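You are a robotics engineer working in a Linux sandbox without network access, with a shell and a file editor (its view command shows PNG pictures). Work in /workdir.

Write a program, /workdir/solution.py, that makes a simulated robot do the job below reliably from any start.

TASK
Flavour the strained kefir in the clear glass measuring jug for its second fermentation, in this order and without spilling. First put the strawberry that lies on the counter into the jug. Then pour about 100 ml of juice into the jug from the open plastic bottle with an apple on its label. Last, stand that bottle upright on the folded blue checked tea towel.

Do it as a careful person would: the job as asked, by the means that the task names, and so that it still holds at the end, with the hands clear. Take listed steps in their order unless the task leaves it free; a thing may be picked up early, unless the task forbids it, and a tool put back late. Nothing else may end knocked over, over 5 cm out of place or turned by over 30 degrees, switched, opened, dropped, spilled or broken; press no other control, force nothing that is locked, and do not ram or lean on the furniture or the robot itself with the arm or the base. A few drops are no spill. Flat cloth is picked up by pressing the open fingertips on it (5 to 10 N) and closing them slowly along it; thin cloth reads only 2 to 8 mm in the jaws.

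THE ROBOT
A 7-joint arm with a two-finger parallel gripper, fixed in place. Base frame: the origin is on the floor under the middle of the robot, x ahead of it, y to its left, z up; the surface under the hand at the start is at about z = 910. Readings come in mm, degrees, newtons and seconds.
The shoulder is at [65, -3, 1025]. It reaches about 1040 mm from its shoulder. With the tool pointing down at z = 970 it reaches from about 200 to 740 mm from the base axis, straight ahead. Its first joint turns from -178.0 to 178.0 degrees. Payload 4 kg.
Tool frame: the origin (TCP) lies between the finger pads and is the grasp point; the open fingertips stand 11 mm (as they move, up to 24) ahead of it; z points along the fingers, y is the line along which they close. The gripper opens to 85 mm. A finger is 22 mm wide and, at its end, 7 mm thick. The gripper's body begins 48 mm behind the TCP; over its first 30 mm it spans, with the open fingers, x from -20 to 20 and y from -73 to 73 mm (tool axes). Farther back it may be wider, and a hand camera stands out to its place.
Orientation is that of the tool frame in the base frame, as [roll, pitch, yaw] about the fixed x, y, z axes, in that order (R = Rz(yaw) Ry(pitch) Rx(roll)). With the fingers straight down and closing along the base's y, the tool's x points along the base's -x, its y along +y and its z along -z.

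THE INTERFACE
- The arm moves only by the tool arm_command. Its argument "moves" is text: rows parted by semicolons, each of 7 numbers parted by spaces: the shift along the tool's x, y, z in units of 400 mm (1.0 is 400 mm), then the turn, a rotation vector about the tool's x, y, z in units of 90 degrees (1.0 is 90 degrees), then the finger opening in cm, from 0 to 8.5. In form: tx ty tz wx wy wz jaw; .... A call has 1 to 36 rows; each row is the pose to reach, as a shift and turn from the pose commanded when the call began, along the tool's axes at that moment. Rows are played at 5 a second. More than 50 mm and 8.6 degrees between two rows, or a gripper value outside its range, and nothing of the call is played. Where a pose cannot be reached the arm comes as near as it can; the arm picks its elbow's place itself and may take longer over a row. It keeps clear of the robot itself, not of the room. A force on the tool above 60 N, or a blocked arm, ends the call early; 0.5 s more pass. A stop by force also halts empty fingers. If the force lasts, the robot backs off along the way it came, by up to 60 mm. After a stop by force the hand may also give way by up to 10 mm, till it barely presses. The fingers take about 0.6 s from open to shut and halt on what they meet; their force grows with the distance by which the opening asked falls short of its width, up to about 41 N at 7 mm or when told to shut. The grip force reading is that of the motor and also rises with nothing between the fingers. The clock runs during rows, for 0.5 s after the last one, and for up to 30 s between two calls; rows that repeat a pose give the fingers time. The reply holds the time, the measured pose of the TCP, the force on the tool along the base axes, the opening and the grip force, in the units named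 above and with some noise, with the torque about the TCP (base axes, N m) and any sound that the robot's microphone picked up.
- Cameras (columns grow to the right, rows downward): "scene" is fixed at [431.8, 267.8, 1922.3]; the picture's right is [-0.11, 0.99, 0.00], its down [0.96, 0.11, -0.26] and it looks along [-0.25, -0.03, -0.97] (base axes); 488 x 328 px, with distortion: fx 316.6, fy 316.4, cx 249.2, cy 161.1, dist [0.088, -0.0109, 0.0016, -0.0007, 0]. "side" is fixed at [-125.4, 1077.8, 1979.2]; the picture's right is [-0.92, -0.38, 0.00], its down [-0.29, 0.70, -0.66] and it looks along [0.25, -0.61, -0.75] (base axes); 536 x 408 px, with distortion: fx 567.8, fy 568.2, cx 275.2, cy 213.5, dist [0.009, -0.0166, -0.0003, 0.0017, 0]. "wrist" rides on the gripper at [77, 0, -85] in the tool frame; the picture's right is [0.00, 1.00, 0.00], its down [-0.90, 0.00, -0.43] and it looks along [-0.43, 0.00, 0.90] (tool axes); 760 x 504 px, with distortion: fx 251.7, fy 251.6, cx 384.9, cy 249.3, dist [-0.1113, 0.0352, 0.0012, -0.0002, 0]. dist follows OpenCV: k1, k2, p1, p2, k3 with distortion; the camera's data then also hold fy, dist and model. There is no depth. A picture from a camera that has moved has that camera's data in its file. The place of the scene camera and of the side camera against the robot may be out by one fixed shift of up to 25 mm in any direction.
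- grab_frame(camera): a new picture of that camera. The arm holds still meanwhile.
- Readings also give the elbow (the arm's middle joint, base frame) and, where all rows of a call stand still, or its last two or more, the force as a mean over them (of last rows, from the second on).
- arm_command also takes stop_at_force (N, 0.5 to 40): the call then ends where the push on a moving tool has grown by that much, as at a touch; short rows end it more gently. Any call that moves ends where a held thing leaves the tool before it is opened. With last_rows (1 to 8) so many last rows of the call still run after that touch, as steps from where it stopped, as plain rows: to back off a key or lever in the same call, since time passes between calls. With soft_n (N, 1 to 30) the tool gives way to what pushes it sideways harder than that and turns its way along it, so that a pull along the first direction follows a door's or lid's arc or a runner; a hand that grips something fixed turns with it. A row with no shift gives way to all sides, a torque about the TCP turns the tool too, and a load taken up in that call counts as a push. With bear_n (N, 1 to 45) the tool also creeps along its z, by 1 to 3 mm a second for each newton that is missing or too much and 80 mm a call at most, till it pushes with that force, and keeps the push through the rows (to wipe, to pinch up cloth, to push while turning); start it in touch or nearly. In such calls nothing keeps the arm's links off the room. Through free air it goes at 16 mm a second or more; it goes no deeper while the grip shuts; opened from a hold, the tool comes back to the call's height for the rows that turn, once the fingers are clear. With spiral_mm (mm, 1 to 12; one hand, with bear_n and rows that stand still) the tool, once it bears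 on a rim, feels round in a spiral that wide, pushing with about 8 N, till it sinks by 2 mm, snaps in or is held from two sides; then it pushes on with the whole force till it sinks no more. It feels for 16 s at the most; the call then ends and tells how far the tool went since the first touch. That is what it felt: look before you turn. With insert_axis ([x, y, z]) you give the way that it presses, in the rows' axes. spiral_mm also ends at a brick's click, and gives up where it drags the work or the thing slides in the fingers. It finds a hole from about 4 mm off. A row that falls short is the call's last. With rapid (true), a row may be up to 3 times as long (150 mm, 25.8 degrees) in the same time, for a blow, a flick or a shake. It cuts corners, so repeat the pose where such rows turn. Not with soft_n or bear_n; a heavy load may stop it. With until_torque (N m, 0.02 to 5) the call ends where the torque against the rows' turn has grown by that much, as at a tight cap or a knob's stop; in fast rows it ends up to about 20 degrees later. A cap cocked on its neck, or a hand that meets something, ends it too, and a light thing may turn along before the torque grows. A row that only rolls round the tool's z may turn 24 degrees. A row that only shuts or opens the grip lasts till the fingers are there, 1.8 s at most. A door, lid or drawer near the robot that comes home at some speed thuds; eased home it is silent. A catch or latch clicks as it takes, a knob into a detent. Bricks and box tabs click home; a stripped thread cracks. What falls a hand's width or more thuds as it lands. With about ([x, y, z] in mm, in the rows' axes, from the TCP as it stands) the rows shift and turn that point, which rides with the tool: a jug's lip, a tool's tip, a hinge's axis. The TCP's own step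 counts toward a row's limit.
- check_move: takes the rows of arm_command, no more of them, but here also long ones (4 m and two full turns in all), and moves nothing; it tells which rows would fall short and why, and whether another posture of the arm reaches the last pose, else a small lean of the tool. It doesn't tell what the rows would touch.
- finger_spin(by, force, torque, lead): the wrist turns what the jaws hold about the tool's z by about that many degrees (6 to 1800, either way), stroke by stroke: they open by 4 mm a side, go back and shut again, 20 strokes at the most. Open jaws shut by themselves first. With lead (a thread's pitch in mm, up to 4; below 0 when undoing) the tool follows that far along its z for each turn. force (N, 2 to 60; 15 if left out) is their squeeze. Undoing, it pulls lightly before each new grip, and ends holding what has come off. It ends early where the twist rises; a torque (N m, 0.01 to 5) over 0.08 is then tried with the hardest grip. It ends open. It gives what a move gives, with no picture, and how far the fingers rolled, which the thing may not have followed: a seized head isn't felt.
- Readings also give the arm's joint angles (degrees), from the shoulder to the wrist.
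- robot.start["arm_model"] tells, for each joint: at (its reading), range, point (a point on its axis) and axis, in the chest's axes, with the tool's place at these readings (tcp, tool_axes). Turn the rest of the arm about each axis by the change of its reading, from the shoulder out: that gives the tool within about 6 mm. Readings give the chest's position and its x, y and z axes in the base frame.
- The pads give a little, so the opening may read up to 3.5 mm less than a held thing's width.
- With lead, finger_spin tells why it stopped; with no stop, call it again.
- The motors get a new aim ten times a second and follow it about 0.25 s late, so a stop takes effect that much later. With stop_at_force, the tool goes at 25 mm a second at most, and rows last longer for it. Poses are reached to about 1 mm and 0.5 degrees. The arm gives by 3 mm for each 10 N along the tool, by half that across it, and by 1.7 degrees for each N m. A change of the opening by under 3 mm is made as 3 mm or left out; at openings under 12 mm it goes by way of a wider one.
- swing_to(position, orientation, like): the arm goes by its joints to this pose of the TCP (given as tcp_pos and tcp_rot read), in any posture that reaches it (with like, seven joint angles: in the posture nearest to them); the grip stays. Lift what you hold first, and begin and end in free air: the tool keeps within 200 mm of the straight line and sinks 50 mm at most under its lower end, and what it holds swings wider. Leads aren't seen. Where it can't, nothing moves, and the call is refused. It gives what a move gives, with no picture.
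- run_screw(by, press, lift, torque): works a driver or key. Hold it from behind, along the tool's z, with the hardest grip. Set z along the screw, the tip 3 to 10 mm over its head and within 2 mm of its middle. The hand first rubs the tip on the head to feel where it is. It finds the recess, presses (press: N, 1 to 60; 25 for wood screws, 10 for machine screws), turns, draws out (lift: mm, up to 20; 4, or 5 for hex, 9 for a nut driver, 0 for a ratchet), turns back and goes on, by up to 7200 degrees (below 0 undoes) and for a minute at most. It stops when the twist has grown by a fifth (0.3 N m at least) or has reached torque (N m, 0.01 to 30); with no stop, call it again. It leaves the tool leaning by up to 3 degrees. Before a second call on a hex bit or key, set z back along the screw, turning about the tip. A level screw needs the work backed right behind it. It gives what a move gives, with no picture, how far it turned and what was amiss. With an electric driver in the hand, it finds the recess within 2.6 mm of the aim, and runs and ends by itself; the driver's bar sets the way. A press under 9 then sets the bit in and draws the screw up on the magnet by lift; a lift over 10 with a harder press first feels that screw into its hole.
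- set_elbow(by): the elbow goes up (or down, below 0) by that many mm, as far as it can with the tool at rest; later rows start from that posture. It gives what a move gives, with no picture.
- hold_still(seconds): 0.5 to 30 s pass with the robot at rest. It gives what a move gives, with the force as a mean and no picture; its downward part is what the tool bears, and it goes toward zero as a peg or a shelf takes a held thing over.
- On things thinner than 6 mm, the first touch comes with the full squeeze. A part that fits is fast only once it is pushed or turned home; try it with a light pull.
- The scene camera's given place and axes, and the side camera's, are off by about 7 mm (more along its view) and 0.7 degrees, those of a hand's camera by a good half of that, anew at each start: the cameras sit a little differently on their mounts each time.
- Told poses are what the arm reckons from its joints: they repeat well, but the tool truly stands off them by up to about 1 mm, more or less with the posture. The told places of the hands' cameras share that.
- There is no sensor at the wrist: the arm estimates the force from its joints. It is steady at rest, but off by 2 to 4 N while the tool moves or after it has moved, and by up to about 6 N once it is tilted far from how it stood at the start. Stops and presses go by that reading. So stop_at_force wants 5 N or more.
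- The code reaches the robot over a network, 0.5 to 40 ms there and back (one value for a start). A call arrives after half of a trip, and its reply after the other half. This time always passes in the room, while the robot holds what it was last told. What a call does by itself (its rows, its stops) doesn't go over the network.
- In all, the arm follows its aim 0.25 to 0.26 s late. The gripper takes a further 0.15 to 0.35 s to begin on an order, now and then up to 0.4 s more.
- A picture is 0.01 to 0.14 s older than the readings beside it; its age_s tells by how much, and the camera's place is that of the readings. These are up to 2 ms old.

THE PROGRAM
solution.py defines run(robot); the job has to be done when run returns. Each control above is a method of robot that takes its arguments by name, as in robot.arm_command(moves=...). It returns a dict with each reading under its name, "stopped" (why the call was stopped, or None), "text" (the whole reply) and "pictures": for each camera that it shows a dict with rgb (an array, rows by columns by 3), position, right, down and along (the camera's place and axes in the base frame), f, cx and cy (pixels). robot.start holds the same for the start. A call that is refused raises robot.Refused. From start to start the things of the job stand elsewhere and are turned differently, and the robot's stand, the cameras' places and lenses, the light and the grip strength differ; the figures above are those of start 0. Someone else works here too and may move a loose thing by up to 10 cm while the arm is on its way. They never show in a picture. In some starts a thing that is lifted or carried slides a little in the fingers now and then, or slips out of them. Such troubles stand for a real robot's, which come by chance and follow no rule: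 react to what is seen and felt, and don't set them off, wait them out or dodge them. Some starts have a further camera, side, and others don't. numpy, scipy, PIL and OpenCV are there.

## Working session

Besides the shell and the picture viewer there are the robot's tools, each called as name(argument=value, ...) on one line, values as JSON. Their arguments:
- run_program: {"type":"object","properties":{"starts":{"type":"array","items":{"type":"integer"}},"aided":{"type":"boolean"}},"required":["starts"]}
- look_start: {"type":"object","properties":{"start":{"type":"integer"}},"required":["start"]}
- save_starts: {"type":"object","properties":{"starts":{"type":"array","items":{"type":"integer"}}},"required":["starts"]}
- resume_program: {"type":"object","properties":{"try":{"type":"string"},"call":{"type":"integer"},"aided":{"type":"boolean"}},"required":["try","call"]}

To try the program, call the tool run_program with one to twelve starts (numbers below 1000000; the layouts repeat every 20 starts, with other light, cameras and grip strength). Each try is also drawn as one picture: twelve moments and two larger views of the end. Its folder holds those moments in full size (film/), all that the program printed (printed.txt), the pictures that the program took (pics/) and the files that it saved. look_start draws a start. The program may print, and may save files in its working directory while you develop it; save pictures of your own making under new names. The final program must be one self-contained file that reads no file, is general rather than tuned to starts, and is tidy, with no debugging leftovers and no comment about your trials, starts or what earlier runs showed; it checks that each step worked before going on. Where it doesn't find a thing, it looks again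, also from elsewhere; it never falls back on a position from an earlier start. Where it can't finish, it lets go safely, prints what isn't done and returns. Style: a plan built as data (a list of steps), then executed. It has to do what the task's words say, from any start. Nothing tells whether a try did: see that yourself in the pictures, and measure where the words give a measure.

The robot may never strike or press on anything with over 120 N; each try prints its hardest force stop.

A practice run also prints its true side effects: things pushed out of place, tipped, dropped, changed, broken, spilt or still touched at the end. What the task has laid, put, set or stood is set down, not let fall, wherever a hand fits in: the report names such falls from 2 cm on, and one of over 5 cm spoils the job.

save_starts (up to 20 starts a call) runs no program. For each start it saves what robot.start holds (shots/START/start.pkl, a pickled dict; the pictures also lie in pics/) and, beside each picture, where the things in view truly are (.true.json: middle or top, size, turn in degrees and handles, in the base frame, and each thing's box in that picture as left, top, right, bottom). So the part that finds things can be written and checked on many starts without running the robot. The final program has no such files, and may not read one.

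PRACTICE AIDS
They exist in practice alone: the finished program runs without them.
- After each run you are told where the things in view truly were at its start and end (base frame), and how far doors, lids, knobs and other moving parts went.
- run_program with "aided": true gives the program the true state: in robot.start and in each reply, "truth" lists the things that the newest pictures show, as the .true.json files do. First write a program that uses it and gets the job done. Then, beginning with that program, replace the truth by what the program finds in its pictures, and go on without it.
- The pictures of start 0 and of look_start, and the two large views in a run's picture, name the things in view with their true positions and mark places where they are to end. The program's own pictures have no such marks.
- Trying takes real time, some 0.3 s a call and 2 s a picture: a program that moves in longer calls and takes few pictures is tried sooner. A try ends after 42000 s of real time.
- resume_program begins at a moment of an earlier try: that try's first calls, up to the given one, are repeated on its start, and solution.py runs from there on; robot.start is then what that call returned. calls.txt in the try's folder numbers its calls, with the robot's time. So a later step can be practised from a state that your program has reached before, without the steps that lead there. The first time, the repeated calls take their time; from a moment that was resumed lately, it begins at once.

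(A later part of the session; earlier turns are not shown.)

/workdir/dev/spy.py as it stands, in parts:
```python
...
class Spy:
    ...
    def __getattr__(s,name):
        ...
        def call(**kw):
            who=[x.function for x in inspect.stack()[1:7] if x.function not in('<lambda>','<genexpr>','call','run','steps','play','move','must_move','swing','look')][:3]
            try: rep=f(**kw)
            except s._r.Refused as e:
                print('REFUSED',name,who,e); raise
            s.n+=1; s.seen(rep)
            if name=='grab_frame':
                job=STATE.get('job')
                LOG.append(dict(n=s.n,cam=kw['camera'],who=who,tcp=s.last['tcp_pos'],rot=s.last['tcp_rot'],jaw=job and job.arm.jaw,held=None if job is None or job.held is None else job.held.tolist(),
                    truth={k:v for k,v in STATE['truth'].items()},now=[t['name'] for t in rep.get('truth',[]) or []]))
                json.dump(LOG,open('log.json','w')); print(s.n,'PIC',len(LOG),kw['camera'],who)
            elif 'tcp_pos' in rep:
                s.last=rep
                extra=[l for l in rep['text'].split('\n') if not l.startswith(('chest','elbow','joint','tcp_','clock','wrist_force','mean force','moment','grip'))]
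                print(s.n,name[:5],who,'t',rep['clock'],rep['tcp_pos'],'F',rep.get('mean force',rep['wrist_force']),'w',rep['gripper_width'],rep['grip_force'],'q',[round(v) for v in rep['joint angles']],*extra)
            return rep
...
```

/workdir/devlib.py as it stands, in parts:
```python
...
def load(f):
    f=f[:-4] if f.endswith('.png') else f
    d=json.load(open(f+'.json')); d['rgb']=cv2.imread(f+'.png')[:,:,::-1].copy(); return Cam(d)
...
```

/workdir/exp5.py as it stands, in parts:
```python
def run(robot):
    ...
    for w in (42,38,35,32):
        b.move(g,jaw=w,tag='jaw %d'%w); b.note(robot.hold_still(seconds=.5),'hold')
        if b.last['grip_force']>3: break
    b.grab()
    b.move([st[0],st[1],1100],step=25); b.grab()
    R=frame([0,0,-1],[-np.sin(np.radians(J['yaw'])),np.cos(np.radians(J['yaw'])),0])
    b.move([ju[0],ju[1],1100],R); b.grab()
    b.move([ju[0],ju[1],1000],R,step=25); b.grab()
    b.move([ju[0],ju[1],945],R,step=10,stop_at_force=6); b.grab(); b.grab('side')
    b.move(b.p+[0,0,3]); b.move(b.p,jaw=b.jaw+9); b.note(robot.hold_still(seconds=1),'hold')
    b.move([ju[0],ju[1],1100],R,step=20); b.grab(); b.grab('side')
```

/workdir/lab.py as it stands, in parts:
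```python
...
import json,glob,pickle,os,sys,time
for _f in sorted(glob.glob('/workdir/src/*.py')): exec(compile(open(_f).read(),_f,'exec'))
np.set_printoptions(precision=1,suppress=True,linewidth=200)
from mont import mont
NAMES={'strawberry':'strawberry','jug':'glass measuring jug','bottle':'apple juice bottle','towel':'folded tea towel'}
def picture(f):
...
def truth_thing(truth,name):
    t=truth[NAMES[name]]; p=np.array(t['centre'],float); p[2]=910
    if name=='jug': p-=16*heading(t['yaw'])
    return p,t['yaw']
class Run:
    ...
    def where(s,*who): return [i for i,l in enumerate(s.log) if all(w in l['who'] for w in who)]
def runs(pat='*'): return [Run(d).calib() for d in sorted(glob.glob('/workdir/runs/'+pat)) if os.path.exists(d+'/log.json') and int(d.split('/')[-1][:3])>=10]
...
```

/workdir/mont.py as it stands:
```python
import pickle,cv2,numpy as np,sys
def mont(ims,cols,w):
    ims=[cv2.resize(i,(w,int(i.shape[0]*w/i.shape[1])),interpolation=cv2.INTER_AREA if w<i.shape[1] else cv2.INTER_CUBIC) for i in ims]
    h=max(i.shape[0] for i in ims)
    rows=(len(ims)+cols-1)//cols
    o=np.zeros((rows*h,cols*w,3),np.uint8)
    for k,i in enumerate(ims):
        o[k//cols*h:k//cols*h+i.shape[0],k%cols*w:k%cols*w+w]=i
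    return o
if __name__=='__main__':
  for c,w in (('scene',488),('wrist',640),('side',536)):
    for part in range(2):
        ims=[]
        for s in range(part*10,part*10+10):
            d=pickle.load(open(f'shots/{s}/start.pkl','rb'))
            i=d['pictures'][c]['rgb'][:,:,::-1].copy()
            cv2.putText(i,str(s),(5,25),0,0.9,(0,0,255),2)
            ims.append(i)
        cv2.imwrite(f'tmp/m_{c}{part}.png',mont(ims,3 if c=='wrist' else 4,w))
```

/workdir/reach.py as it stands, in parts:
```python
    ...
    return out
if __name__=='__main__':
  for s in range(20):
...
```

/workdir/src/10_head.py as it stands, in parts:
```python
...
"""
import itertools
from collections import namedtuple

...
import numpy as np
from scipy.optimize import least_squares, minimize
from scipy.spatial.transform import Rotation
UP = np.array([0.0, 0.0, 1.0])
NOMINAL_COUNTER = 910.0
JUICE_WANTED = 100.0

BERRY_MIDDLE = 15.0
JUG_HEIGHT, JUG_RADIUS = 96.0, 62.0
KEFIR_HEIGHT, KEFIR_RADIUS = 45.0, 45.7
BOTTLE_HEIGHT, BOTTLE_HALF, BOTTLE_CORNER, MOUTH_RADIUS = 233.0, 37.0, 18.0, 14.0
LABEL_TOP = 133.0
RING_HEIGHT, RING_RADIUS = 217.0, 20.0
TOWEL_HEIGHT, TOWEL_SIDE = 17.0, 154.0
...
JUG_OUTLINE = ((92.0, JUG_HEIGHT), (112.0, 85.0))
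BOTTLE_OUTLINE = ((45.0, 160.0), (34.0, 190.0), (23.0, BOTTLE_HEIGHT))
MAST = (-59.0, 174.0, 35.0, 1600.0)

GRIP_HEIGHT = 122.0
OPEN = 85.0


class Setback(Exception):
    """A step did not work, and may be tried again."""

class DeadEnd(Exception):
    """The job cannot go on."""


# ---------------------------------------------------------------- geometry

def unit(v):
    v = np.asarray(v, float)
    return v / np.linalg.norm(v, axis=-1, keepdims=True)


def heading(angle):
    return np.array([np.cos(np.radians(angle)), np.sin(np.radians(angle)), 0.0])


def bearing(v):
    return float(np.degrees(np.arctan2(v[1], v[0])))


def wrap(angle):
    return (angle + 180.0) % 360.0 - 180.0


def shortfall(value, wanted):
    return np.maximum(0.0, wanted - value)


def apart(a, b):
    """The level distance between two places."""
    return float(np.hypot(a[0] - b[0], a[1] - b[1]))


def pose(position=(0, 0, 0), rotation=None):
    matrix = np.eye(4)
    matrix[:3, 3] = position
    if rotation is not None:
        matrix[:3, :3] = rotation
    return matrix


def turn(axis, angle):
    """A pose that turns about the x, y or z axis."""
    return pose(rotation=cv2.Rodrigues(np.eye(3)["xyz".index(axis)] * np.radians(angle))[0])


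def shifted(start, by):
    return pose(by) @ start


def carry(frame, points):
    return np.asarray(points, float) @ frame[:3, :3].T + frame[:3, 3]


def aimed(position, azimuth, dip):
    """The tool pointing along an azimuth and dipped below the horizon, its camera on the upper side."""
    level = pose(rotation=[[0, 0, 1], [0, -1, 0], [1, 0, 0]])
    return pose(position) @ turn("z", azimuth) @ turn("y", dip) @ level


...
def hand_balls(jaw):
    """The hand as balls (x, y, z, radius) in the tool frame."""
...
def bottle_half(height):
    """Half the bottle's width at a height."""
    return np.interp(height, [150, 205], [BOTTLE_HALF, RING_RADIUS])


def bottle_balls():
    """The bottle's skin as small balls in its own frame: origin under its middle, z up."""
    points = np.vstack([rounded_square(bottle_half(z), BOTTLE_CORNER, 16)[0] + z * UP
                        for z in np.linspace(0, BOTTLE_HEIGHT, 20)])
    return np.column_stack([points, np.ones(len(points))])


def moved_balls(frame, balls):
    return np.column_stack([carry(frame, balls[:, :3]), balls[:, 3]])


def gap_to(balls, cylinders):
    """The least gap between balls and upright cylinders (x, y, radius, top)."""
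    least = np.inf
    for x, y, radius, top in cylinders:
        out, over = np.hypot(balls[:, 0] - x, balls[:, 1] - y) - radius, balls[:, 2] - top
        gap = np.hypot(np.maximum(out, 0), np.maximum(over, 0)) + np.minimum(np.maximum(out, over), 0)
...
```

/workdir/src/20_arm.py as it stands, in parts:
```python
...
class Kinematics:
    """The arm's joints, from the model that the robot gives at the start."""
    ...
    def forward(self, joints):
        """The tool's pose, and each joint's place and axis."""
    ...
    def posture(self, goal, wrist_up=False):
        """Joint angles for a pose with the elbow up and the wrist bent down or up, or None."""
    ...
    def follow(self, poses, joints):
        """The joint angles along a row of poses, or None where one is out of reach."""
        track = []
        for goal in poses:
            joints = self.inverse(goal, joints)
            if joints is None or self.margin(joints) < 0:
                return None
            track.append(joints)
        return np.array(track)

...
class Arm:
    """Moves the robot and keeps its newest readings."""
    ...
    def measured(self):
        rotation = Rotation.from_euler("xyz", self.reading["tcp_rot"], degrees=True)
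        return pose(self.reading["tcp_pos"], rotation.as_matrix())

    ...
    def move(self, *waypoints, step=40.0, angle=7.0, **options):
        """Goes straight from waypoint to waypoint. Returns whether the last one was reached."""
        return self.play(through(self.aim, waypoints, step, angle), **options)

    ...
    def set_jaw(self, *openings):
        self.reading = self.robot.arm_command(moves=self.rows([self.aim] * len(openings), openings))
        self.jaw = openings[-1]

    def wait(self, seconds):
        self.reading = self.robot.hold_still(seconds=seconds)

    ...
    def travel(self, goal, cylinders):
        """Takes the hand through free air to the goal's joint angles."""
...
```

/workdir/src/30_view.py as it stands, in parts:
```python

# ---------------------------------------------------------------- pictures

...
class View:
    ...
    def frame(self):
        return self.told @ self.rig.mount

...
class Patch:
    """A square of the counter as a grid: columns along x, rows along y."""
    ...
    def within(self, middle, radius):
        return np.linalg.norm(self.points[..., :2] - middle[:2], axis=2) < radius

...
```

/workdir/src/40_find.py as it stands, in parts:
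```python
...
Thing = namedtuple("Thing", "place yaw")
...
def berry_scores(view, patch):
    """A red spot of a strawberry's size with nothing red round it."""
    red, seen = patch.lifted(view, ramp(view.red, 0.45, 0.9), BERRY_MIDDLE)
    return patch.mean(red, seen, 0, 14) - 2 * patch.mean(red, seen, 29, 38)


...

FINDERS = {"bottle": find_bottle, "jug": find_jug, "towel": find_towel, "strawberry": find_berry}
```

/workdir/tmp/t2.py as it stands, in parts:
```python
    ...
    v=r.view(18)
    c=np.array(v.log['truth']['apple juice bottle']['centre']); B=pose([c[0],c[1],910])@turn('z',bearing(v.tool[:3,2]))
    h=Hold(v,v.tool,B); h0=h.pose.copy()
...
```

```bash
cd /workdir && cat > src/55_scene.py <<'E'


# ---------------------------------------------------------------- choosing the moves

Option = namedtuple("Option", "cost joints poses")
Stance = namedtuple("Stance", "azimuth side")

CAMERA = pose((77, 0, -85)) @ turn("y", -25.5) @ turn("z", 90)


def looking_at(target, distance, azimuth, dip):
    """The tool's pose that shows the target a little above the picture's middle, clear of the fingers."""
    sight = turn("z", azimuth) @ turn("y", dip) @ [1, 0, 0, 0]
    facing = aimed((0, 0, 0), azimuth, dip - 17)
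    return shifted(facing, target - distance * sight[:3] - (facing @ CAMERA)[:3, 3])


def side_ways(azimuth):
    """Ways from a side grip back and up to free air, as shifts, each with its cost."""
    for back, rise in ((95, 20), (65, 85), (30, 135)):
        way = rise * UP - back * heading(azimuth)
        yield rise / 20, [way / 2, way, way + max(20, 110 - rise) * UP]


def cheapest(options, purpose):
    """The key and the value of the cheapest of the options that exist."""
    options = [(key, option) for key, option in options.items() if option]
    if not options:
        raise Setback(f"there is no way to {purpose}")
    return min(options, key=lambda item: item[1].cost)


class Scene:
    """What is known of the things, and the moves that suit it."""

    def __init__(self, arm):
        self.arm, self.model = arm, arm.model
        self.rig = Rig()
        self.things = {}
        self.hold = None

    def outward(self, place):
        return bearing(place - self.model.base)

    def in_hand(self):
        """The hand, and the bottle if it is held, as balls in the tool frame."""
        balls = hand_balls(self.arm.jaw)
        return balls if self.hold is None else np.vstack([balls, moved_balls(self.hold.pose, bottle_balls())])

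    def obstacles(self, *but, floor=0.0):
        """The robot's mast, the counter and the tall things on it as cylinders, but for those named."""
        cylinders = [MAST] if "counter" in but else [MAST, (0, 0, 5000, self.rig.counter + floor)]
        for name, outline in (("jug", JUG_OUTLINE), ("bottle", BOTTLE_OUTLINE)):
            if name in self.things and name not in but:
                x, y, z = self.things[name].place
                cylinders += [(x, y, radius, z + height) for radius, height in outline]
        return cylinders

    def option(self, poses, cost, cylinders, wrist_up=False, joints=None, room=25.0):
        """Rates a row of tool poses by the joints' margins and the gaps to the obstacles, or gives None."""
        in_hand = self.in_hand()
        if min(gap_to(moved_balls(p, in_hand), cylinders) for p in poses) < 2:
            return None
        first = self.model.posture(poses[0], wrist_up) if joints is None else joints
        track = None if first is None else self.model.follow(poses, first)
        if track is None:
            return None
        gap, margin = self.arm.gap(track, in_hand, cylinders), self.model.margin(track)
        if gap < 2 or margin < 3:
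            return None
        effort = np.abs(track[0] - self.arm.joints).max() / 30
        return Option(cost + effort + 2 * shortfall(gap, room) + 2 * shortfall(margin, 18), track[0], poses)

    def viewpoint(self, target, distance, dip, aside):
        azimuth, cylinders = self.outward(target) + aside, self.obstacles()
        return cheapest({(off, flatter, further): self.option(
            [looking_at(target, distance + further, azimuth + off, dip - flatter)],
            abs(off) / 3 + flatter + further / 5, cylinders, room=60)
            for off in (0, -25, 25, -50, 50) for flatter in (0, 15) for further in (0, 60, 120)}, "look")[1]

    # ---- with the strawberry

    def berry_grasp(self):
        """From a hover down onto the strawberry, the fingers across its widest part where there is room."""
        berry = self.things["strawberry"]
        yaw = berry.yaw or 0.0
        widest = berry.place + BERRY_MIDDLE * UP + 3 * heading(yaw)
        cylinders, balls, options = self.obstacles("counter"), self.in_hand(), {}
        for twist, lean, roll in itertools.product((0, -20, 20, -45, 45, 90), (0, 12, -12, 24, -24, 36), (0, -8, 8)):
            for flip in (0, 180):
                grasp = aimed(widest, yaw + twist + flip, 90 - lean) @ turn("x", roll) @ pose((0, 0, -12))
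                grasp = shifted(grasp, shortfall(lowest(grasp, balls), self.rig.counter + 4) * UP)
                near = grasp @ pose((0, 0, -50))
                cost = 0.6 * min(abs(twist), 45) + 0.4 * abs(lean) + abs(roll)
                options[twist, flip, lean, roll] = self.option([shifted(near, 50 * UP), near, grasp], cost, cylinders)
        return cheapest(options, "reach the strawberry")[1]

    def berry_release(self):
        """From a hover down into the jug, as deep as the knuckles allow."""
        rim, cylinders, options = self.things["jug"].place + JUG_HEIGHT * UP, self.obstacles("jug"), {}
        for yaw, lean in itertools.product(range(0, 360, 20), (0, 8, 16, 24, -8, -16)):
            release = aimed(rim, yaw, 90 - lean) @ pose((0, 0, 27))
            options[yaw, lean] = self.option([shifted(release, z * UP) for z in (115, 60, 0)], abs(lean), cylinders)
        return cheapest(options, "reach into the jug")[1]

    # ---- with the bottle

    def bottle_grasp(self):
        """From behind or above to the bottle's side, the fingers on two flat faces and the palm clear of it."""
        bottle, cylinders, options = self.things["bottle"], self.obstacles("bottle"), {}
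        for azimuth, pitch in itertools.product(bottle.yaw + 90 * np.arange(4), (10, 18, 26)):
            grasp = aimed(bottle.place + GRIP_HEIGHT * UP + 0.6 * (8 - pitch) * heading(azimuth), azimuth, pitch)
            for cost, way in side_ways(azimuth):
                poses = [*(shifted(grasp, shift) for shift in way[::-1]), grasp]
                option = self.option([*poses, shifted(grasp, CARRY_HEIGHT * UP)], cost + (pitch - 10) / 2, cylinders,
                                     wrist_up=True)
                options[azimuth, pitch, cost] = option and option._replace(poses=poses)
        return cheapest(options, "reach the bottle")[1]

    def tool_for(self, bottle):
        return bottle @ np.linalg.inv(self.hold.pose)

    def standing(self, place, azimuth):
        """The tool's pose that has the bottle upright with its foot at a place."""
        return self.tool_for(pose(place) @ turn("z", azimuth))

    def carrying(self, place, azimuth):
        """The tool's pose that has the bottle upright over a place, high enough to pass the jug."""
        return self.standing((place[0], place[1], self.rig.counter + CARRY_HEIGHT), azimuth)

    def way_to(self, goal):
        """Tool poses that right the bottle, carry it round the robot and end in the goal."""
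        ends = []
        for tool in (self.arm.aim, goal):
            foot = tool @ self.hold.pose
            middle = carry(foot, GRIP_HEIGHT * UP)
            azimuth = self.outward(middle)
            ends.append((apart(middle, self.model.base), azimuth, wrap(bearing(foot[:3, 0]) - azimuth)))
        return [*(self.carrying(self.model.base + radius * heading(azimuth), azimuth + aside)
                  for radius, azimuth, aside in np.linspace(*ends, 7)), goal]

    def carry_option(self, poses, cost, cylinders):
        """Rates carrying the bottle to the first of the poses and on through the others."""
        return self.option([*self.way_to(poses[0]), *poses[1:]], cost, cylinders, joints=self.arm.joints, room=12)

    def peeking(self, target, stance, tilt, wider=0.0):
        """The bottle tipped just short of a target, so that the camera sees past it, and high enough to pass the jug."""
        tool = self.tool_for(turn("z", stance.azimuth) @ turn("y", 12) @ turn("x", -stance.side * tilt))
        camera = tool @ CAMERA
        sight = camera[:3, :3] @ unit([-0.85 * stance.side, -wider, 1])
        height = camera[2, 3] - lowest(tool, self.in_hand()) + self.rig.counter + JUG_HEIGHT + 22
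        return shifted(tool, target + (height - target[2]) / sight[2] * sight - camera[:3, 3])

    def pouring(self, stance, tilt):
        """The bottle tilted with its lip over the jug, as low as jug and counter allow."""
        jug, (azimuth, side) = self.things["jug"].place, stance
        lip = pose(jug - heading(azimuth + 90 * side) * (15 + 2 * shortfall(tilt, 55)))
        tool = self.tool_for(lip @ turn("z", azimuth) @ turn("x", -side * tilt)
                             @ pose((0, -side * MOUTH_RADIUS, -BOTTLE_HEIGHT)))
        x, y, z, size = moved_balls(tool, self.in_hand()).T
        lift, reach = self.rig.counter + 58 + size - z, size + 10
        for radius, height in JUG_OUTLINE:
            outside = np.maximum(np.hypot(x - jug[0], y - jug[1]) - radius, 0)
            above = np.where(outside < reach, np.sqrt(np.maximum(reach ** 2 - outside ** 2, 0)), 3 * (reach - outside))
            lift = np.maximum(lift, jug[2] + height + above - z)
        return shifted(tool, lift.max() * UP)

    def pouring_stance(self, onset):
        """The hand's azimuth and the side to tip to, for juice that begins to run at a tilt."""
        jug, cylinders, options = self.things["jug"].place, self.obstacles(), {}
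        for aside, side in itertools.product((-75, -60, -45, -30, -15, 15, 30, 45, 60, 75), (-1, 1)):
            stance = Stance(self.outward(jug) + aside, side)
            poses = [self.peeking(jug + KEFIR_HEIGHT * UP, stance, safe_tilt(onset)),
                     *(self.pouring(stance, tilt) for tilt in np.linspace(safe_tilt(onset), onset + 12, 5))]
            options[stance] = self.carry_option(poses, abs(aside) / 15, cylinders)
        return cheapest(options, "pour")[0]

    def peeking_stance(self, target, azimuth, tilt, wider):
        """A stance near an azimuth from which to peek at a target."""
        stances = [Stance(azimuth + off, side) for off in (0, -20, 20, -40, 40, -70, 70) for side in (-1, 1)]
        return cheapest({stance: self.carry_option([self.peeking(target, stance, tilt, wider)],
                                                   abs(stance.azimuth - azimuth) / 4, self.obstacles())
                         for stance in stances}, "look past the bottle")[0]

    def setting_down(self, place):
        """The hand's azimuth for standing the bottle at a place, and the way out from there."""
        cylinders, options, ways = self.obstacles(floor=-20), {}, {}
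        for aside in (-100, -85, -70, -55, -40, -25, 0, 25, 40, 55, 70, 85, 100):
            azimuth = self.outward(place) + aside
            down = self.standing(place, azimuth)
            for cost, way in side_ways(azimuth):
                poses = [self.carrying(place, azimuth), down, *(shifted(down, shift) for shift in way)]
                options[azimuth, cost], ways[azimuth, cost] = self.carry_option(poses, cost + abs(aside) / 15, cylinders), way
        key = cheapest(options, "set the bottle down")[0]
        return key[0], ways[key]
E
cat > src/60_job.py <<'E'


# ---------------------------------------------------------------- the steps

SURVEYS = (((-40, -6, 28, 62), 80), ((-55, -25, 10, 45, 68), 68), ((-45, -20, 5, 30, 55), 88))
# For a close look at each thing: the height to aim at, the distance and the dip.
VIEWPOINTS = {"strawberry": (BERRY_MIDDLE, 260, 80), "jug": (KEFIR_HEIGHT, 280, 80),
              "bottle": (LABEL_TOP, 270, 50), "towel": (TOWEL_HEIGHT, 380, 70)}


class Job(Scene):
    """The steps of the job, and how far it has come."""

    def __init__(self, robot):
        super().__init__(Arm(robot))
        self.surveys = itertools.cycle(SURVEYS)
        self.calibrated = False
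        self.carried, self.taken_from = None, None
        self.way_out = []
        self.berry_in_jug, self.bottle_on_towel = False, False
        self.first_level, self.level = None, None
        self.weighed, self.poured = 0.0, 0.0

    # ---- looking

    def view_of(self, picture):
        balls = [hand_balls(self.arm.jaw)]
        if self.carried == "strawberry":
            balls.append([(0, 0, 12, 24)])
        if self.hold:
            balls.append(moved_balls(self.hold.pose, [(0, 0, z, bottle_half(z) + 3) for z in range(20, 230, 20)]))
        return View(picture, self.rig, moved_balls(self.arm.measured(), np.vstack(balls)))

    def look(self):
        view = self.view_of(self.arm.robot.grab_frame(camera="wrist")["pictures"]["wrist"])
        if self.hold:
            self.hold.follow(view, self.arm.measured())
        return view

    def missing(self):
        settled = (self.carried, "strawberry" if self.berry_in_jug else None)
        return [name for name in FINDERS if name not in self.things and name not in settled]

    def search(self, name, views, patch):
        """Looks for a thing on a patch of the counter, and notes its place. Returns whether it was found."""
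        rise = (15 * self.berry_in_jug + self.poured) / JUG_ML_PER_MM
        found = find_jug(views, patch, rise) if name == "jug" else FINDERS[name](views, patch)
        if found:
            self.things[name] = found
            if name == "strawberry" and "jug" in self.things:
                self.berry_in_jug = apart(found.place, self.things["jug"].place) < KEFIR_RADIUS + 5
        return found is not None

    def spot(self, name, view):
        """Finds a thing anew near where it was. Returns whether it was found."""
        before = self.things[name]
        tracked = track_bottle(view, before) if name == "bottle" else None
        if tracked and apart(tracked.place, before.place) < 10:
            self.things[name] = tracked
            return True
        patch = Patch(before.place, 270 if name == "towel" else 200, 1.5, before.place[2])
        patch.wanted = patch.within(before.place, 130)
        return self.search(name, [view], patch)

    def locate(self, name):
        """Has a close look at a thing, if need be from several sides, and at the tall things near it."""
        height, distance, dip = VIEWPOINTS[name]
        for further, aside in ((0, 0), (70, 30), (140, -30)):
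            choice = self.viewpoint(self.things[name].place + height * UP, distance + further, dip, aside)
            self.arm.travel(choice.joints, self.obstacles())
            view = self.look()
            if self.spot(name, view):
                for other in {"jug", "bottle"} & self.things.keys() - {name}:
                    if apart(self.things[other].place, self.things[name].place) < 300:
                        self.spot(other, view)
                return
        del self.things[name]
        raise Setback(f"the {name} is no longer where it was")

    def survey(self):
        """Looks over the counter from high up, works out how the hand's camera sits, and finds what is missing."""
        self.put_back()
        azimuths, dip = next(self.surveys)
        views = [self.view_of(self.arm.reading["pictures"]["wrist"])] if self.arm.reading is self.arm.robot.start else []
        cylinders = self.obstacles(floor=0 if "bottle" in self.things else BOTTLE_HEIGHT + 20)
        for azimuth in azimuths if self.outward(self.arm.aim[:3, 3]) < 20 else azimuths[::-1]:
            target = self.model.base + 500 * heading(azimuth) + self.rig.counter * UP
            self.arm.travel(self.model.posture(looking_at(target, 500, azimuth, dip)), cylinders)
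            views.append(self.look())
        if not self.calibrated:
            calibrate(self.rig, views)
            self.calibrated = True
        patch = Patch((420, 60), 760, 2.5, self.rig.counter)
        patch.wanted = patch.within(self.model.base, 830) & ~patch.within(self.model.base, 230)
        unseen = [name for name in self.missing() if not self.search(name, views, patch)]
        if unseen:
            raise Setback(f"not seen: {', '.join(unseen)}")

    # ---- getting there and away

    def approach(self, name, choice):
        """Goes along the chosen poses to a thing. It looks from each but the last, and corrects the next by that."""
        planned = self.things[name]
        self.arm.travel(choice.joints, self.obstacles())
        for count, goal in enumerate(choice.poses):
            now = self.things[name]
            swivel = (now.yaw - planned.yaw + 45) % 90 - 45 if name == "bottle" else 0.0
            if apart(now.place, planned.place) > 12 or abs(swivel) > 10:
                raise Setback(f"the {name} has been moved")
            self.go(pose(now.place) @ turn("z", swivel) @ pose(-planned.place) @ goal, step=12, angle=4)
            self.way_out = [earlier[:3, 3] - goal[:3, 3] for earlier in choice.poses[:count]][::-1]
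            if goal is not choice.poses[-1] and not self.spot(name, self.look()):
                self.leave()
                self.locate(name)
                raise Setback(f"the {name} was out of sight")

    def go(self, *waypoints, **options):
        """Moves, and checks that the arm got there and still has what it carries."""
        arrived = self.arm.move(*waypoints, **options)
        self.check_grip()
        if not arrived:
            raise Setback(f"the arm did not get through ({self.arm.reading['stopped'] or 'out of reach'})")

    def leave(self):
        """Takes the hand back out to free air."""
        start, way, self.way_out = self.arm.aim, self.way_out, []
        if way:
            self.arm.move(*(shifted(start, shift) for shift in way), step=15)

    def check_grip(self):
        """Notices when the carried thing has left the fingers. It is then looked for under the hand."""
        name, reading = self.carried, self.arm.reading
        if name is None or reading["grip_force"] > 0.7 and reading["gripper_width"] > self.arm.jaw + 0.2:
            return
        self.things[name] = self.taken_from._replace(place=np.append(self.arm.measured()[:2, 3], self.rig.counter))
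        self.carried, self.hold = None, None
        raise Setback(f"the {name} has slipped out of the fingers")

    def recover(self):
        """After a setback: opens an empty hand and takes it out to free air."""
        with contextlib.suppress(Setback):
            if self.carried:
                self.arm.wait(0.5)
                self.check_grip()
        if not self.carried and self.arm.jaw < BERRY_OPENING:
            self.arm.set_jaw(self.arm.jaw + 8)
        elif not self.carried and self.arm.jaw > BERRY_OPENING:
            self.arm.set_jaw(OPEN)
        self.leave()

    def put_back(self):
        """Sets a held bottle down where it was taken from."""
        if self.carried == "bottle":
            self.set_down(self.taken_from.place, *self.setting_down(self.taken_from.place))

    def let_go(self):
        """Sets down whatever is in the hand, where it was taken from."""
        self.put_back()
        if self.carried == "strawberry":
            self.things["strawberry"] = self.taken_from
            choice = self.berry_grasp()
            self.arm.travel(choice.joints, self.obstacles())
            self.arm.move(*choice.poses, step=12, stop_at_force=7)
            self.arm.set_jaw(BERRY_OPENING)
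            self.carried = None
            self.arm.move(*choice.poses[-2::-1])

    # ---- the strawberry

    def pick_berry(self):
        self.arm.set_jaw(BERRY_OPENING)
        self.locate("strawberry")
        if self.berry_in_jug:
            return
        self.approach("strawberry", self.berry_grasp())
        for width in np.arange(39, 22, -1.5):
            self.arm.set_jaw(width + 3.5, width)
            if self.arm.reading["grip_force"] > BERRY_GRIP:
                break
        else:
            raise Setback("the fingers missed the strawberry")
        self.carried, self.taken_from = "strawberry", self.things.pop("strawberry")
        self.leave()
        self.check_grip()

    def put_berry(self):
        self.approach("jug", self.berry_release())
        self.arm.set_jaw(self.arm.jaw + 7)
        self.carried = None
        self.leave()
        self.things["strawberry"] = Thing(self.things["jug"].place, None)
        if not (self.spot("strawberry", self.look()) and self.berry_in_jug):
            self.locate("strawberry")

    # ---- the bottle

    def take_bottle(self):
        self.arm.set_jaw(OPEN)
        self.locate("bottle")
        self.approach("bottle", self.bottle_grasp())
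        self.arm.set_jaw(74, BOTTLE_GRIP)
        if not BOTTLE_GRIP + 1.5 < self.arm.reading["gripper_width"] < 76:
            raise Setback("the fingers did not close on the bottle's faces")
        view, tool, place = self.look(), self.arm.measured(), self.things["bottle"].place
        azimuth = bearing(tool[:3, 2])
        across = heading(azimuth + 90)
        self.hold = Hold(view, tool, pose(place - across * (across @ (place - tool[:3, 3]))) @ turn("z", azimuth))
        self.carried, self.taken_from = "bottle", self.things.pop("bottle")
        self.level = self.hold.level(view, tool)
        if not self.poured:
            self.first_level = self.level
        self.go(shifted(self.arm.aim, 10 * UP), step=5)
        self.go(self.carrying(place, azimuth), step=15)
        self.way_out = []
        self.look()

    def carry_to(self, goal):
        self.go(*self.way_to(goal), step=25, angle=5)

    def peek(self, name, stance=None, azimuth=None):
        """Looks past the held bottle at a thing, if need be from elsewhere too, and checks that it has not moved."""
        planned, tilt = self.things[name], safe_tilt(onset_tilt(self.level))
        target = planned.place + VIEWPOINTS[name][0] * UP
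        for wider, aside in ((0.0, 0), (0.35, -25), (0.5, 25)):
            if wider or not stance:
                stance = self.peeking_stance(target, (stance.azimuth if stance else azimuth) + aside, tilt, wider)
            self.carry_to(self.peeking(target, stance, tilt, wider))
            if self.spot(name, self.look()):
                if wider or apart(self.things[name].place, planned.place) > 20:
                    raise Setback(f"the {name} has been moved")
                return
        del self.things[name]
        raise Setback(f"the {name} is no longer where it was")

    def pour(self):
        onset = onset_tilt(self.level)
        stance = self.pouring_stance(onset)
        self.peek("jug", stance)
        tilts = np.linspace(safe_tilt(onset), onset - 7, 8)
        try:
            self.go(*(self.pouring(stance, tilt) for tilt in tilts), step=15)
            self.look()
            self.meter(stance, tilts[-1], onset + 14)
        finally:
            if self.hold:
                self.arm.move(*(self.pouring(stance, tilt) for tilt in tilts[::-1]), step=20)
                self.arm.move(self.way_to(self.arm.aim)[0], step=20, angle=4)
        self.arm.wait(2.0)
        self.check_grip()
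        self.level = self.hold.level(self.look(), self.arm.measured())
        if self.level and self.first_level:
            by_level = (self.first_level - self.level) * BOTTLE_ML_PER_MM
            self.poured = (by_level + self.weighed) / 2 if abs(by_level - self.weighed) < 35 else by_level
            self.weighed = self.poured

    def meter(self, stance, first, last):
        """Tilts the bottle on bit by bit, and weighs what runs out, until that is enough."""
        gauge = Gauge(JUICE_WANTED - self.poured)
        tilt = first
        try:
            while tilt < last and not gauge.enough():
                tilt += gauge.next_step()
                self.go(self.pouring(stance, tilt))
                gauge.moved()
                while not (gauge.enough() or gauge.sluggish()):
                    self.arm.wait(0.5)
                    self.check_grip()
                    gauge.add(self.arm.reading["clock"], self.arm.reading["mean force"])
        finally:
            self.weighed = self.poured = self.poured + gauge.final()

    def set_down(self, place, azimuth, way):
        """Stands the held bottle at a place, by touch, and takes the hand away."""
        self.carry_to(self.carrying(place, azimuth))
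        self.hold.level(self.look(), self.arm.measured())
        self.way_out = [(CARRY_HEIGHT - 40) * UP]
        self.go(self.standing(place + 25 * UP, azimuth), step=15, angle=3)
        self.look()
        felt = not self.arm.move(self.standing(place - 22 * UP, azimuth), step=2.5, stop_at_force=7)
        self.check_grip()
        foot = (self.arm.measured() @ self.hold.pose)[:3, 3]
        if not felt or abs(foot[2] - place[2]) > 10:
            raise Setback("the bottle did not touch down at the expected height")
        self.arm.set_jaw(68, 74, OPEN)
        self.things["bottle"] = Thing(np.append(foot[:2], place[2]), azimuth)
        self.carried, self.hold, self.way_out = None, None, way
        self.leave()

    def stand_bottle(self):
        self.peek("towel", azimuth=self.setting_down(self.things["towel"].place + TOWEL_HEIGHT * UP)[0])
        place = self.things["towel"].place + TOWEL_HEIGHT * UP
        self.set_down(place, *self.setting_down(place))
        self.arm.move(shifted(self.arm.aim, 60 * UP), step=20)
        view = self.look()
        for name in [name for name in ("bottle", "towel") if not self.spot(name, view)]:
            self.locate(name)
        self.bottle_on_towel = apart(self.things["bottle"].place, self.things["towel"].place) < 42
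        if not self.bottle_on_towel:
            raise Setback("the bottle does not stand well on the towel")
E
cat > src/70_plan.py <<'E'


# ---------------------------------------------------------------- the plan

Step = namedtuple("Step", "task action done tries")

PLAN = [
    Step("find the things", Job.survey, lambda job: not job.missing(), 5),
    Step("pick up the strawberry", Job.pick_berry, lambda job: job.berry_in_jug or job.carried == "strawberry", 8),
    Step("put the strawberry into the jug", Job.put_berry, lambda job: job.berry_in_jug, 8),
    Step("pick up the bottle", Job.take_bottle, lambda job: job.bottle_on_towel or job.carried == "bottle", 8),
    Step("pour the juice", Job.pour, lambda job: job.poured > JUICE_WANTED - JUICE_SLACK, 6),
    Step("stand the bottle on the towel", Job.stand_bottle, lambda job: job.bottle_on_towel, 6),
]


def run(robot):
    """Always works on the first step that is not done, so that a setback leads back to the step that mends it."""
    job, tries = Job(robot), Counter()
    while True:
        step = next((step for step in PLAN if not step.done(job)), None)
        if step is None:
            print(f"Done: the strawberry and about {job.poured:.0f} ml of juice are in the jug, "
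                  "and the bottle stands on the towel.")
            return
        if tries[step.task] == step.tries:
            break
        tries[step.task] += 1
        try:
            step.action(job)
        except (Setback, robot.Refused) as trouble:
            print(f"Trying to {step.task}: {trouble}.")
            job.recover()
    try:
        job.let_go()
    except (Setback, robot.Refused) as trouble:
        print(f"Trying to let go: {trouble}.")
    print("Not done: " + "; ".join(step.task for step in PLAN if not step.done(job)) + ".")
E
cat > src/50_gauge.py <<'E'


# ---------------------------------------------------------------- measuring the juice

def onset_tilt(level):
    """The tilt at which juice begins to run from the bottle. An unknown level counts as a high one."""
    return float(np.interp(level or 165, [40, 110, 150, 200], [94, 82, 74, 45]))


def safe_tilt(onset):
    """A tilt at which the bottle can be moved about without spilling."""
    return min(45.0, onset - 25)


class Gauge:
    """Adds up the juice that leaves the bottle, from the weight it loses while the arm stands still.

    Each move shifts the force reading, so the flow across a move is taken from the flows before and after it.
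    """

    def __init__(self, wanted):
        self.wanted, self.stretches = wanted, [[]]

    def moved(self):
        self.stretches.append([])

    def add(self, clock, force):
        """Takes a reading. One that jumps sideways has shifted, as after a move."""
        stretch = self.stretches[-1]
        if stretch and apart(force, stretch[-1][2:]) > 0.09:
            self.moved()
        self.stretches[-1].append(np.array([clock, force[2] * ML_PER_NEWTON, *force[:2]]))

    @staticmethod
    def slope(samples):
        return max(0.0, np.polyfit([s[0] for s in samples], [s[1] for s in samples], 1)[0])

    @property
    def volume(self):
        total, before = 0.0, None
        for stretch in (s for s in self.stretches if len(s) > 1):
            flow = self.slope(stretch[:3])
            if before:
                total += (stretch[0][0] - before[-1][0]) * (0.5 * self.slope(before[-3:]) + 0.5 * flow)
            total += stretch[-1][1] - stretch[0][1]
            before = stretch
            if total < 5 and flow < 1.5:
                total = 0.0
        return total

    @property
    def flow(self):
        return next((self.slope(stretch[-3:]) for stretch in self.stretches[::-1] if len(stretch) > 1), 0.0)

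    def final(self):
        """The volume with what still runs out while the bottle is tilted back."""
        return self.volume + 0.8 * self.flow

    def enough(self):
        return len(self.stretches[-1]) > 1 and self.final() + 0.5 * self.flow >= self.wanted

    def sluggish(self):
        return len(self.stretches[-1]) > 2 and self.flow < min(4.0, 1.0 + (self.wanted - self.volume) / 12)

    def next_step(self):
        """By how many degrees to tilt on."""
        return 2.0 if self.wanted - self.volume > 55 else 1.0
E
python3 - <<'E'
s=open('/workdir/src/10_head.py').read()
s=s.replace("import itertools\nfrom collections import namedtuple","import contextlib\nimport itertools\nfrom collections import Counter, namedtuple")
s=s.replace("import least_squares, minimize","import least_squares")
s=s.replace("JUICE_WANTED = 100.0\n","JUICE_WANTED, JUICE_SLACK = 100.0, 15.0\nML_PER_NEWTON = 1000 / 9.81 / 1.04\nBOTTLE_ML_PER_MM, JUG_ML_PER_MM = 5.0, 6.9\n")
s=s.replace("LABEL_TOP = 133.0","LABEL_TOP = 133.5")
s=s.replace("GRIP_HEIGHT = 122.0\nOPEN = 85.0\n","GRIP_HEIGHT, CARRY_HEIGHT = 122.0, 125.0\nOPEN, BERRY_OPENING, BOTTLE_GRIP = 85.0, 56.0, 62.0\nBERRY_GRIP = 2.2\n")
s=s.replace('''class DeadEnd(Exception):
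    """The job cannot go on."""


''','')
s=s.replace('''def moved_balls(frame, balls):
    return np.column_stack([carry(frame, balls[:, :3]), balls[:, 3]])
''','''def moved_balls(frame, balls):
    balls = np.asarray(balls, float)
    return np.column_stack([carry(frame, balls[:, :3]), balls[:, 3]])


def lowest(frame, balls):
    """The height of the lowest point of balls that ride in a frame."""
    return float((carry(frame, balls[:, :3])[:, 2] - balls[:, 3]).min())
''')
open('/workdir/src/10_head.py','w').write(s)
s=open('/workdir/src/40_find.py').read()
s=s.replace('FINDERS = {"bottle": find_bottle, "jug": find_jug, "towel": find_towel, "strawberry": find_berry}','FINDERS = {"bottle": find_bottle, "jug": find_jug, "towel": find_towel, "strawberry": find_berry}')
open('/workdir/src/40_find.py','w').write(s)
E
cat > fake.py <<'E'
"""kinematic stand-in for the robot, to try the planner offline"""
import pickle,json,sys,time,io,contextlib,glob
for _f in sorted(glob.glob('/workdir/src/*.py')): exec(compile(open(_f).read(),_f,'exec'))
np.set_printoptions(precision=0,suppress=True,linewidth=200)
NAMES={'strawberry':'strawberry','jug':'glass measuring jug','bottle':'apple juice bottle','towel':'folded tea towel'}
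W={}
class View:
    def __init__(s,*a): pass
def calibrate(*a): pass
def truth(n): return W[n]
FINDERS={n:(lambda views,patch,n=n: truth(n)) for n in FINDERS}
def find_jug(v,p,r): return truth('jug')
def track_bottle(v,near): return truth('bottle')
class Hold:
    def __init__(s,view,tool,bottle): s.pose=np.linalg.inv(tool)@bottle; s.n=0
    def follow(s,*a): pass
    def level(s,*a): return W['level']-W['job'].weighed/5
class Fake:
    class Refused(Exception): pass
    def __init__(s,k,jitter=None):
        s.start=pickle.load(open(f'/workdir/shots/{k}/start.pkl','rb')); s.m=Kinematics(s.start); s.q=np.array(s.start['joint angles']); s.t=0; s.jaw=85; s.margin=99
        T={t['name']:t for t in json.load(open(f'/workdir/shots/{k}/pics/000_scene.true.json'))['things']}
        for n in NAMES:
            t=T[NAMES[n]]; p=np.array(t['centre'],float); p[2]=910
            if n=='jug': p-=16*heading(t['yaw'])
            W[n]=Thing(p,t['yaw'])
        W['level']=110+k*2; s.ml=0
        if jitter: jitter(W)
    def rep(s,text='',stopped=None):
        T=s.m.forward(s.q)[0]; s.margin=min(s.margin,s.m.margin(s.q)); job=W['job']
        if job.carried=='strawberry': W['strawberry']=Thing(T[:3,3]*(1,1,0)+910*UP,0)
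        if job.hold: B=T@job.hold.pose; W['bottle']=Thing(B[:3,3],bearing(B[:3,0]))
        w=68 if s.jaw==62 else max(s.jaw,32)
        return {'stopped':stopped,'text':text,'clock':s.t,'tcp_pos':T[:3,3],'tcp_rot':Rotation.from_matrix(T[:3,:3]).as_euler('xyz',degrees=True),'joint angles':s.q,'grip_force':5*(w>s.jaw),'gripper_width':w,'mean force':[0,0,s.ml/98],'pictures':s.start['pictures']}
    def grab_frame(s,camera): return s.rep()
    def hold_still(s,seconds):
        s.t+=seconds+.5; job=W['job']
        if job.hold:
            tilt=np.degrees(np.arccos((s.m.forward(s.q)[0]@job.hold.pose)[2,2].clip(-1,1))); s.ml+=max(0,(tilt-onset_tilt(W['level']))*30-s.ml)*.15
        return s.rep()
    def swing_to(s,position,orientation,like): s.t+=abs(s.q-like).max()/18+.5; s.q=np.array(like); return s.rep()
    def arm_command(s,moves,**kw):
        T=s.m.forward(s.q)[0]; job=W['job']
        for r in moves.split(';'):
            v=np.array(r.split(),float); s.jaw=round(v[6]*10,2); s.t+=.2
            G=T@pose(v[:3]*400,Rotation.from_rotvec(v[3:6]*90,degrees=True).as_matrix())
            q=s.m.follow([G],s.q)
            if q is None: print('SHORT'); return s.rep('out of reach')
            s.q=q[0]; s.margin=min(s.margin,s.m.margin(s.q))
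            if 'stop_at_force' in kw and job.hold and (G@job.hold.pose)[2,3]<927: return s.rep(stopped='force')
        s.t+=.5; return s.rep()
_i=Job.__init__
def _init(s,r): _i(s,r); W['job']=s
Job.__init__=_init
_ch=cheapest; OUT=[]
def cheapest(o,p):
    c=_ch(o,p); OUT.append('%s %.0f(%d)'%(p.split()[-1][:5],c[1].cost,sum(x is not None for x in o.values()))); return c
def trial(k,jitter=None):
    f=Fake(k,jitter); OUT.clear(); t=time.time(); b=io.StringIO()
    with contextlib.redirect_stdout(b): run(f)
    print(k,'t=%.0f cpu=%.1f m=%.0f'%(f.t,time.time()-t,f.margin),*OUT[:12],b.getvalue().replace('\n','|').replace('the strawberry and about ','').split(' ml of')[0][:200],flush=True)
if __name__=='__main__':
    for k in (map(int,sys.argv[1:]) if len(sys.argv)>1 else range(20)): trial(k)
E
python3 fake.py
```

```text
0 t=146 cpu=1.9 m=16 look 2(26) straw 9(105) jug 2(100) look 20(21) bottl 10(18) pour 7(9) down 4(13) bottl 0(6) down 5(13) Done: 100
1 t=139 cpu=2.1 m=11 look 10(30) straw 2(122) jug 1(102) look 11(27) bottl 24(14) pour 12(8) down 18(14) bottl 12(4) down 5(14) Done: 100
2 t=136 cpu=2.0 m=14 look 3(23) straw 3(200) jug 2(91) look 3(26) bottl 9(8) pour 6(18) down 9(18) bottl 5(4) down 10(9) Done: 98
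3 t=139 cpu=2.1 m=8 look 2(29) straw 23(66) jug 1(102) look 3(27) bottl 4(18) pour 7(9) down 35(3) bottl 18(2) down 23(9) Done: 99
4 t=137 cpu=2.1 m=10 look 2(30) straw 1(163) jug 5(85) look 10(27) bottl 16(16) pour 6(10) down 5(13) bottl 0(7) down 6(13) Done: 100
5 t=132 cpu=1.8 m=13 look 1(29) straw 3(163) jug 1(102) look 6(27) bottl 15(17) pour 7(10) down 5(11) bottl 0(7) down 6(11) Done: 99
6 t=145 cpu=1.7 m=12 look 2(27) straw 18(59) jug 1(104) look 14(26) bottl 10(17) pour 7(7) down 5(10) bottl 0(6) down 6(10) Done: 98
7 t=146 cpu=2.0 m=17 look 2(29) straw 1(168) jug 1(93) look 11(27) bottl 7(18) pour 6(15) down 10(12) bottl 0(6) down 5(12) Done: 100
8 t=137 cpu=1.8 m=14 look 47(18) straw 58(6) jug 1(99) look 11(25) bottl 6(18) pour 7(11) down 5(19) bottl 0(6) down 6(18) Done: 99
9 t=139 cpu=1.8 m=16 look 31(23) straw 79(5) jug 5(85) look 3(27) bottl 4(12) pour 6(18) down 12(16) bottl 2(4) down 8(17) Done: 99
10 t=138 cpu=2.2 m=17 look 2(30) straw 25(110) jug 25(16) look 5(27) bottl 4(18) pour 5(18) down 4(16) bottl 0(6) down 5(15) Done: 99
11 t=142 cpu=1.9 m=14 look 31(21) straw 50(14) jug 1(96) look 11(25) bottl 14(17) pour 7(16) down 4(24) bottl 0(10) down 5(21) Done: 98
12 t=140 cpu=2.2 m=10 look 3(29) straw 1(183) jug 9(80) look 5(27) bottl 6(18) pour 5(18) down 4(18) bottl 0(7) down 5(15) Done: 99
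13 t=143 cpu=2.3 m=14 look 1(29) straw 2(170) jug 10(78) look 11(26) bottl 4(18) pour 8(12) down 4(17) bottl 0(6) down 5(14) Done: 99
14 t=140 cpu=2.0 m=18 look 2(30) straw 5(141) jug 1(88) look 5(27) bottl 6(9) pour 6(18) down 7(17) bottl 0(6) down 5(18) Done: 98
15 t=148 cpu=2.2 m=5 look 11(25) straw 3(130) jug 25(18) look 13(26) bottl 41(6) pour 20(14) down 5(16) bottl 0(7) down 6(11) Done: 101
16 t=137 cpu=1.9 m=8 look 3(21) straw 1(153) jug 1(92) look 11(26) bottl 39(5) pour 7(12) down 5(10) bottl 0(7) down 6(11) Done: 99
17 t=134 cpu=2.0 m=17 look 2(30) straw 2(185) jug 1(99) look 3(27) bottl 5(18) pour 7(12) down 11(4) bottl 0(5) down 12(4) Done: 99
18 t=133 cpu=2.4 m=10 look 2(30) straw 38(31) jug 19(30) look 2(27) bottl 6(16) pour 5(18) down 4(13) bottl 0(6) down 5(13) Done: 100
19 t=138 cpu=2.0 m=18 look 10(30) straw 33(47) jug 1(99) look 11(27) bottl 14(16) pour 7(10) down 4(14) bottl 0(7) down 6(15) Done: 99
```

```bash
cd /workdir && cat > tmp/t3.py <<'E'
import sys; sys.path.insert(0,'/workdir')
from lab import *
class J(Job):
    def __init__(s,r): s.rig=r.rig; s.things={}; s.berry_in_jug=False; s.poured=0
def test(r,i,name,extra=None,z=0,poured=0):
    v=r.view(i,extra); j=J(r); j.poured=poured; P,yaw=truth_thing(v.log['truth'],name); P=P+z*UP
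    out=''
    for off in ((0,0,0),(60,-50,0)):
        j.things={name:Thing(P+off,yaw)}; t=time.time(); ok=j.spot(name,v); f=j.things[name]
        out+=' | '+('None' if not ok else '%s y%s'%((f.place-P)[:2],f.yaw and round(wrap(f.yaw-yaw))))+' %.1fs'%(time.time()-t)
    print(v.name,name,out)
for r in runs():
    for i in (4,5,6,7): test(r,i,'strawberry')
    for n in ('jug','bottle'): test(r,4,n)
    for i in (9,10): test(r,i,'jug',[(0,0,12,24)])
    test(r,11,'strawberry')
    for i in (13,14,15,16): test(r,i,'bottle')
    test(r,13,'jug',poured=15)
    def bb(i): return moved_balls(np.array(r.log[i]['held']),[(0, 0, z, bottle_half(z) + 3) for z in range(20, 230, 20)])
    test(r,20,'jug',bb(20),poured=15); test(r,23,'towel',bb(23)); test(r,25,'towel'); test(r,25,'bottle',z=17)
E
python3 tmp/t3.py
```

```text
010s0:4 strawberry  | [-3.5 -2.5] y6 0.1s | [-3.5 -2.5] y6 0.0s
010s0:5 strawberry  | [-4.4 -2. ] y4 0.1s | [-4.3 -2. ] y4 0.1s
010s0:6 strawberry  | [-4.4 -3.2] y4 0.0s | [-4.4 -3.3] y4 0.0s
010s0:7 strawberry  | [-4.3 -2.6] y5 0.0s | [-4.3 -2.6] y5 0.0s
010s0:4 jug  | [-4.  -5.2] yNone 0.1s | [-3.9 -5.2] yNone 0.1s
010s0:4 bottle  | [-2.1 -1.6] y1 0.2s | [-2.2 -1.6] y-89 0.4s
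010s0:9 jug  | [-3.7 -0.3] yNone 0.1s | [-3.6 -0.2] yNone 0.1s
010s0:10 jug  | [-3.8  1.1] yNone 0.1s | [-3.7  1.2] yNone 0.1s
010s0:11 strawberry  | [-3.9  6.9] yNone 0.1s | [-3.9  6.9] yNone 0.0s
010s0:13 bottle  | [-2.5 -0.7] y1 0.1s | [-2.6 -0.8] y-89 0.4s
010s0:14 bottle  | [-1.7  0. ] y-1 0.1s | [-1.9  0.1] y-90 0.4s
010s0:15 bottle  | [-0.7 -0.4] y0 0.1s | [-1.  -0.2] y-93 0.4s
010s0:16 bottle  | [-1.1 -1.1] y0 0.1s | [-1.1 -1.1] y-90 0.4s
010s0:13 jug  | [-1.8 -2.4] yNone 0.1s | [-1.9 -2.4] yNone 0.1s
010s0:20 jug  | [-0.8 -1.3] yNone 0.1s | [-1.1 -1.2] yNone 0.1s
010s0:23 towel  | [ 1.7 -3.2] y88 0.1s | [ 1.6 -3.2] y88 0.1s
010s0:25 towel  | None 0.0s | None 0.0s
010s0:25 bottle  | [-0.9  0. ] y1 0.1s | [-1.  -0.2] y-92 0.4s
010s16:4 strawberry  | [-2.5 -0.8] y1 0.1s | [-2.5 -0.8] y1 0.1s
010s16:5 strawberry  | [-2.  -0.4] yNone 0.0s | [-1.9 -0.4] yNone 0.0s
010s16:6 strawberry  | [-2.4 -0.9] yNone 0.1s | [-2.4 -0.9] yNone 0.0s
010s16:7 strawberry  | [-3.9 -1.9] yNone 0.1s | [-3.9 -1.9] yNone 0.0s
010s16:4 jug  | [-6.  -3.7] yNone 0.1s | [-6.1 -3.8] yNone 0.1s
010s16:4 bottle  | None 0.4s | None 0.4s
010s16:9 jug  | [-0.6  0.4] yNone 0.1s | [-0.7  0.4] yNone 0.1s
010s16:10 jug  | [-1.5 -1. ] yNone 0.1s | [-1.6 -1. ] yNone 0.1s
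010s16:11 strawberry  | [-3.3 -6.9] yNone 0.1s | [-3.3 -6.9] yNone 0.0s
010s16:13 bottle  | [-0.4  0.4] y2 0.1s | [-0.1  0.4] y91 0.4s
010s16:14 bottle  | [-0.3  0. ] y4 0.1s | [-0.3 -0.3] y90 0.3s
010s16:15 bottle  | [ 0.  -0.3] y-2 0.1s | [-0.3 -0.3] y90 0.3s
010s16:16 bottle  | [ 0.1 -0.3] y-1 0.1s | [-0.2 -0.4] y89 0.4s
010s16:13 jug  | [-0.1 -1.3] yNone 0.1s | [ 0.  -1.2] yNone 0.1s
010s16:20 jug  | [-0.5  1.2] yNone 0.1s | [-0.5  1.1] yNone 0.1s
010s16:23 towel  | [ 1.7 -2.6] y89 0.1s | [ 1.8 -2.7] y89 0.1s
010s16:25 towel  | None 0.1s | None 0.1s
010s16:25 bottle  | [1.2 0.7] y-2 0.1s | [1.1 1. ] y-49 0.4s
010s8:4 strawberry  | [0.2 3.8] y-4 0.1s | [0.3 3.8] y-4 0.1s
010s8:5 strawberry  | [-0.4  2.8] y0 0.1s | [-0.3  2.9] y0 0.1s
010s8:6 strawberry  | [-0.   2.7] y0 0.1s | [0.  2.7] y0 0.1s
010s8:7 strawberry  | [-0.1  2.1] y7 0.1s | [-0.2  2. ] y7 0.1s
010s8:4 jug  | None 0.1s | None 0.1s
010s8:4 bottle  | [-1.7  0. ] y1 0.2s | [-1.9  0. ] y92 0.4s
010s8:9 jug  | [-1.3  0. ] yNone 0.1s | [-1.3  0. ] yNone 0.1s
010s8:10 jug  | [-2.3  0.3] yNone 0.1s | [-2.3  0.5] yNone 0.1s
010s8:11 strawberry  | [-5.6 11. ] yNone 0.1s | [-5.6 11. ] yNone 0.1s
010s8:13 bottle  | [-2.4 -0.9] y0 0.2s | [-2.1 -0.9] y93 0.4s
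010s8:14 bottle  | [-2.4 -1.3] y0 0.2s | [-2.7 -1.5] y90 0.4s
010s8:15 bottle  | [-2.1 -2.1] y-1 0.1s | [-2.  -1.8] y89 0.4s
010s8:16 bottle  | [-2.8 -2.1] y0 0.2s | None 0.4s
010s8:13 jug  | [-2.2 -1.5] yNone 0.1s | [-2.2 -1.4] yNone 0.1s
010s8:20 jug  | [-1.9 -1.3] yNone 0.1s | [-1.8 -1.2] yNone 0.1s
010s8:23 towel  | [ 1.4 -6.1] y179 0.1s | [ 1.2 -5.6] y179 0.1s
010s8:25 towel  | None 0.0s | None 0.0s
010s8:25 bottle  | [ 0.4 -2.8] y-1 0.2s | [ 0.2 -3.1] y-2 0.4s
```

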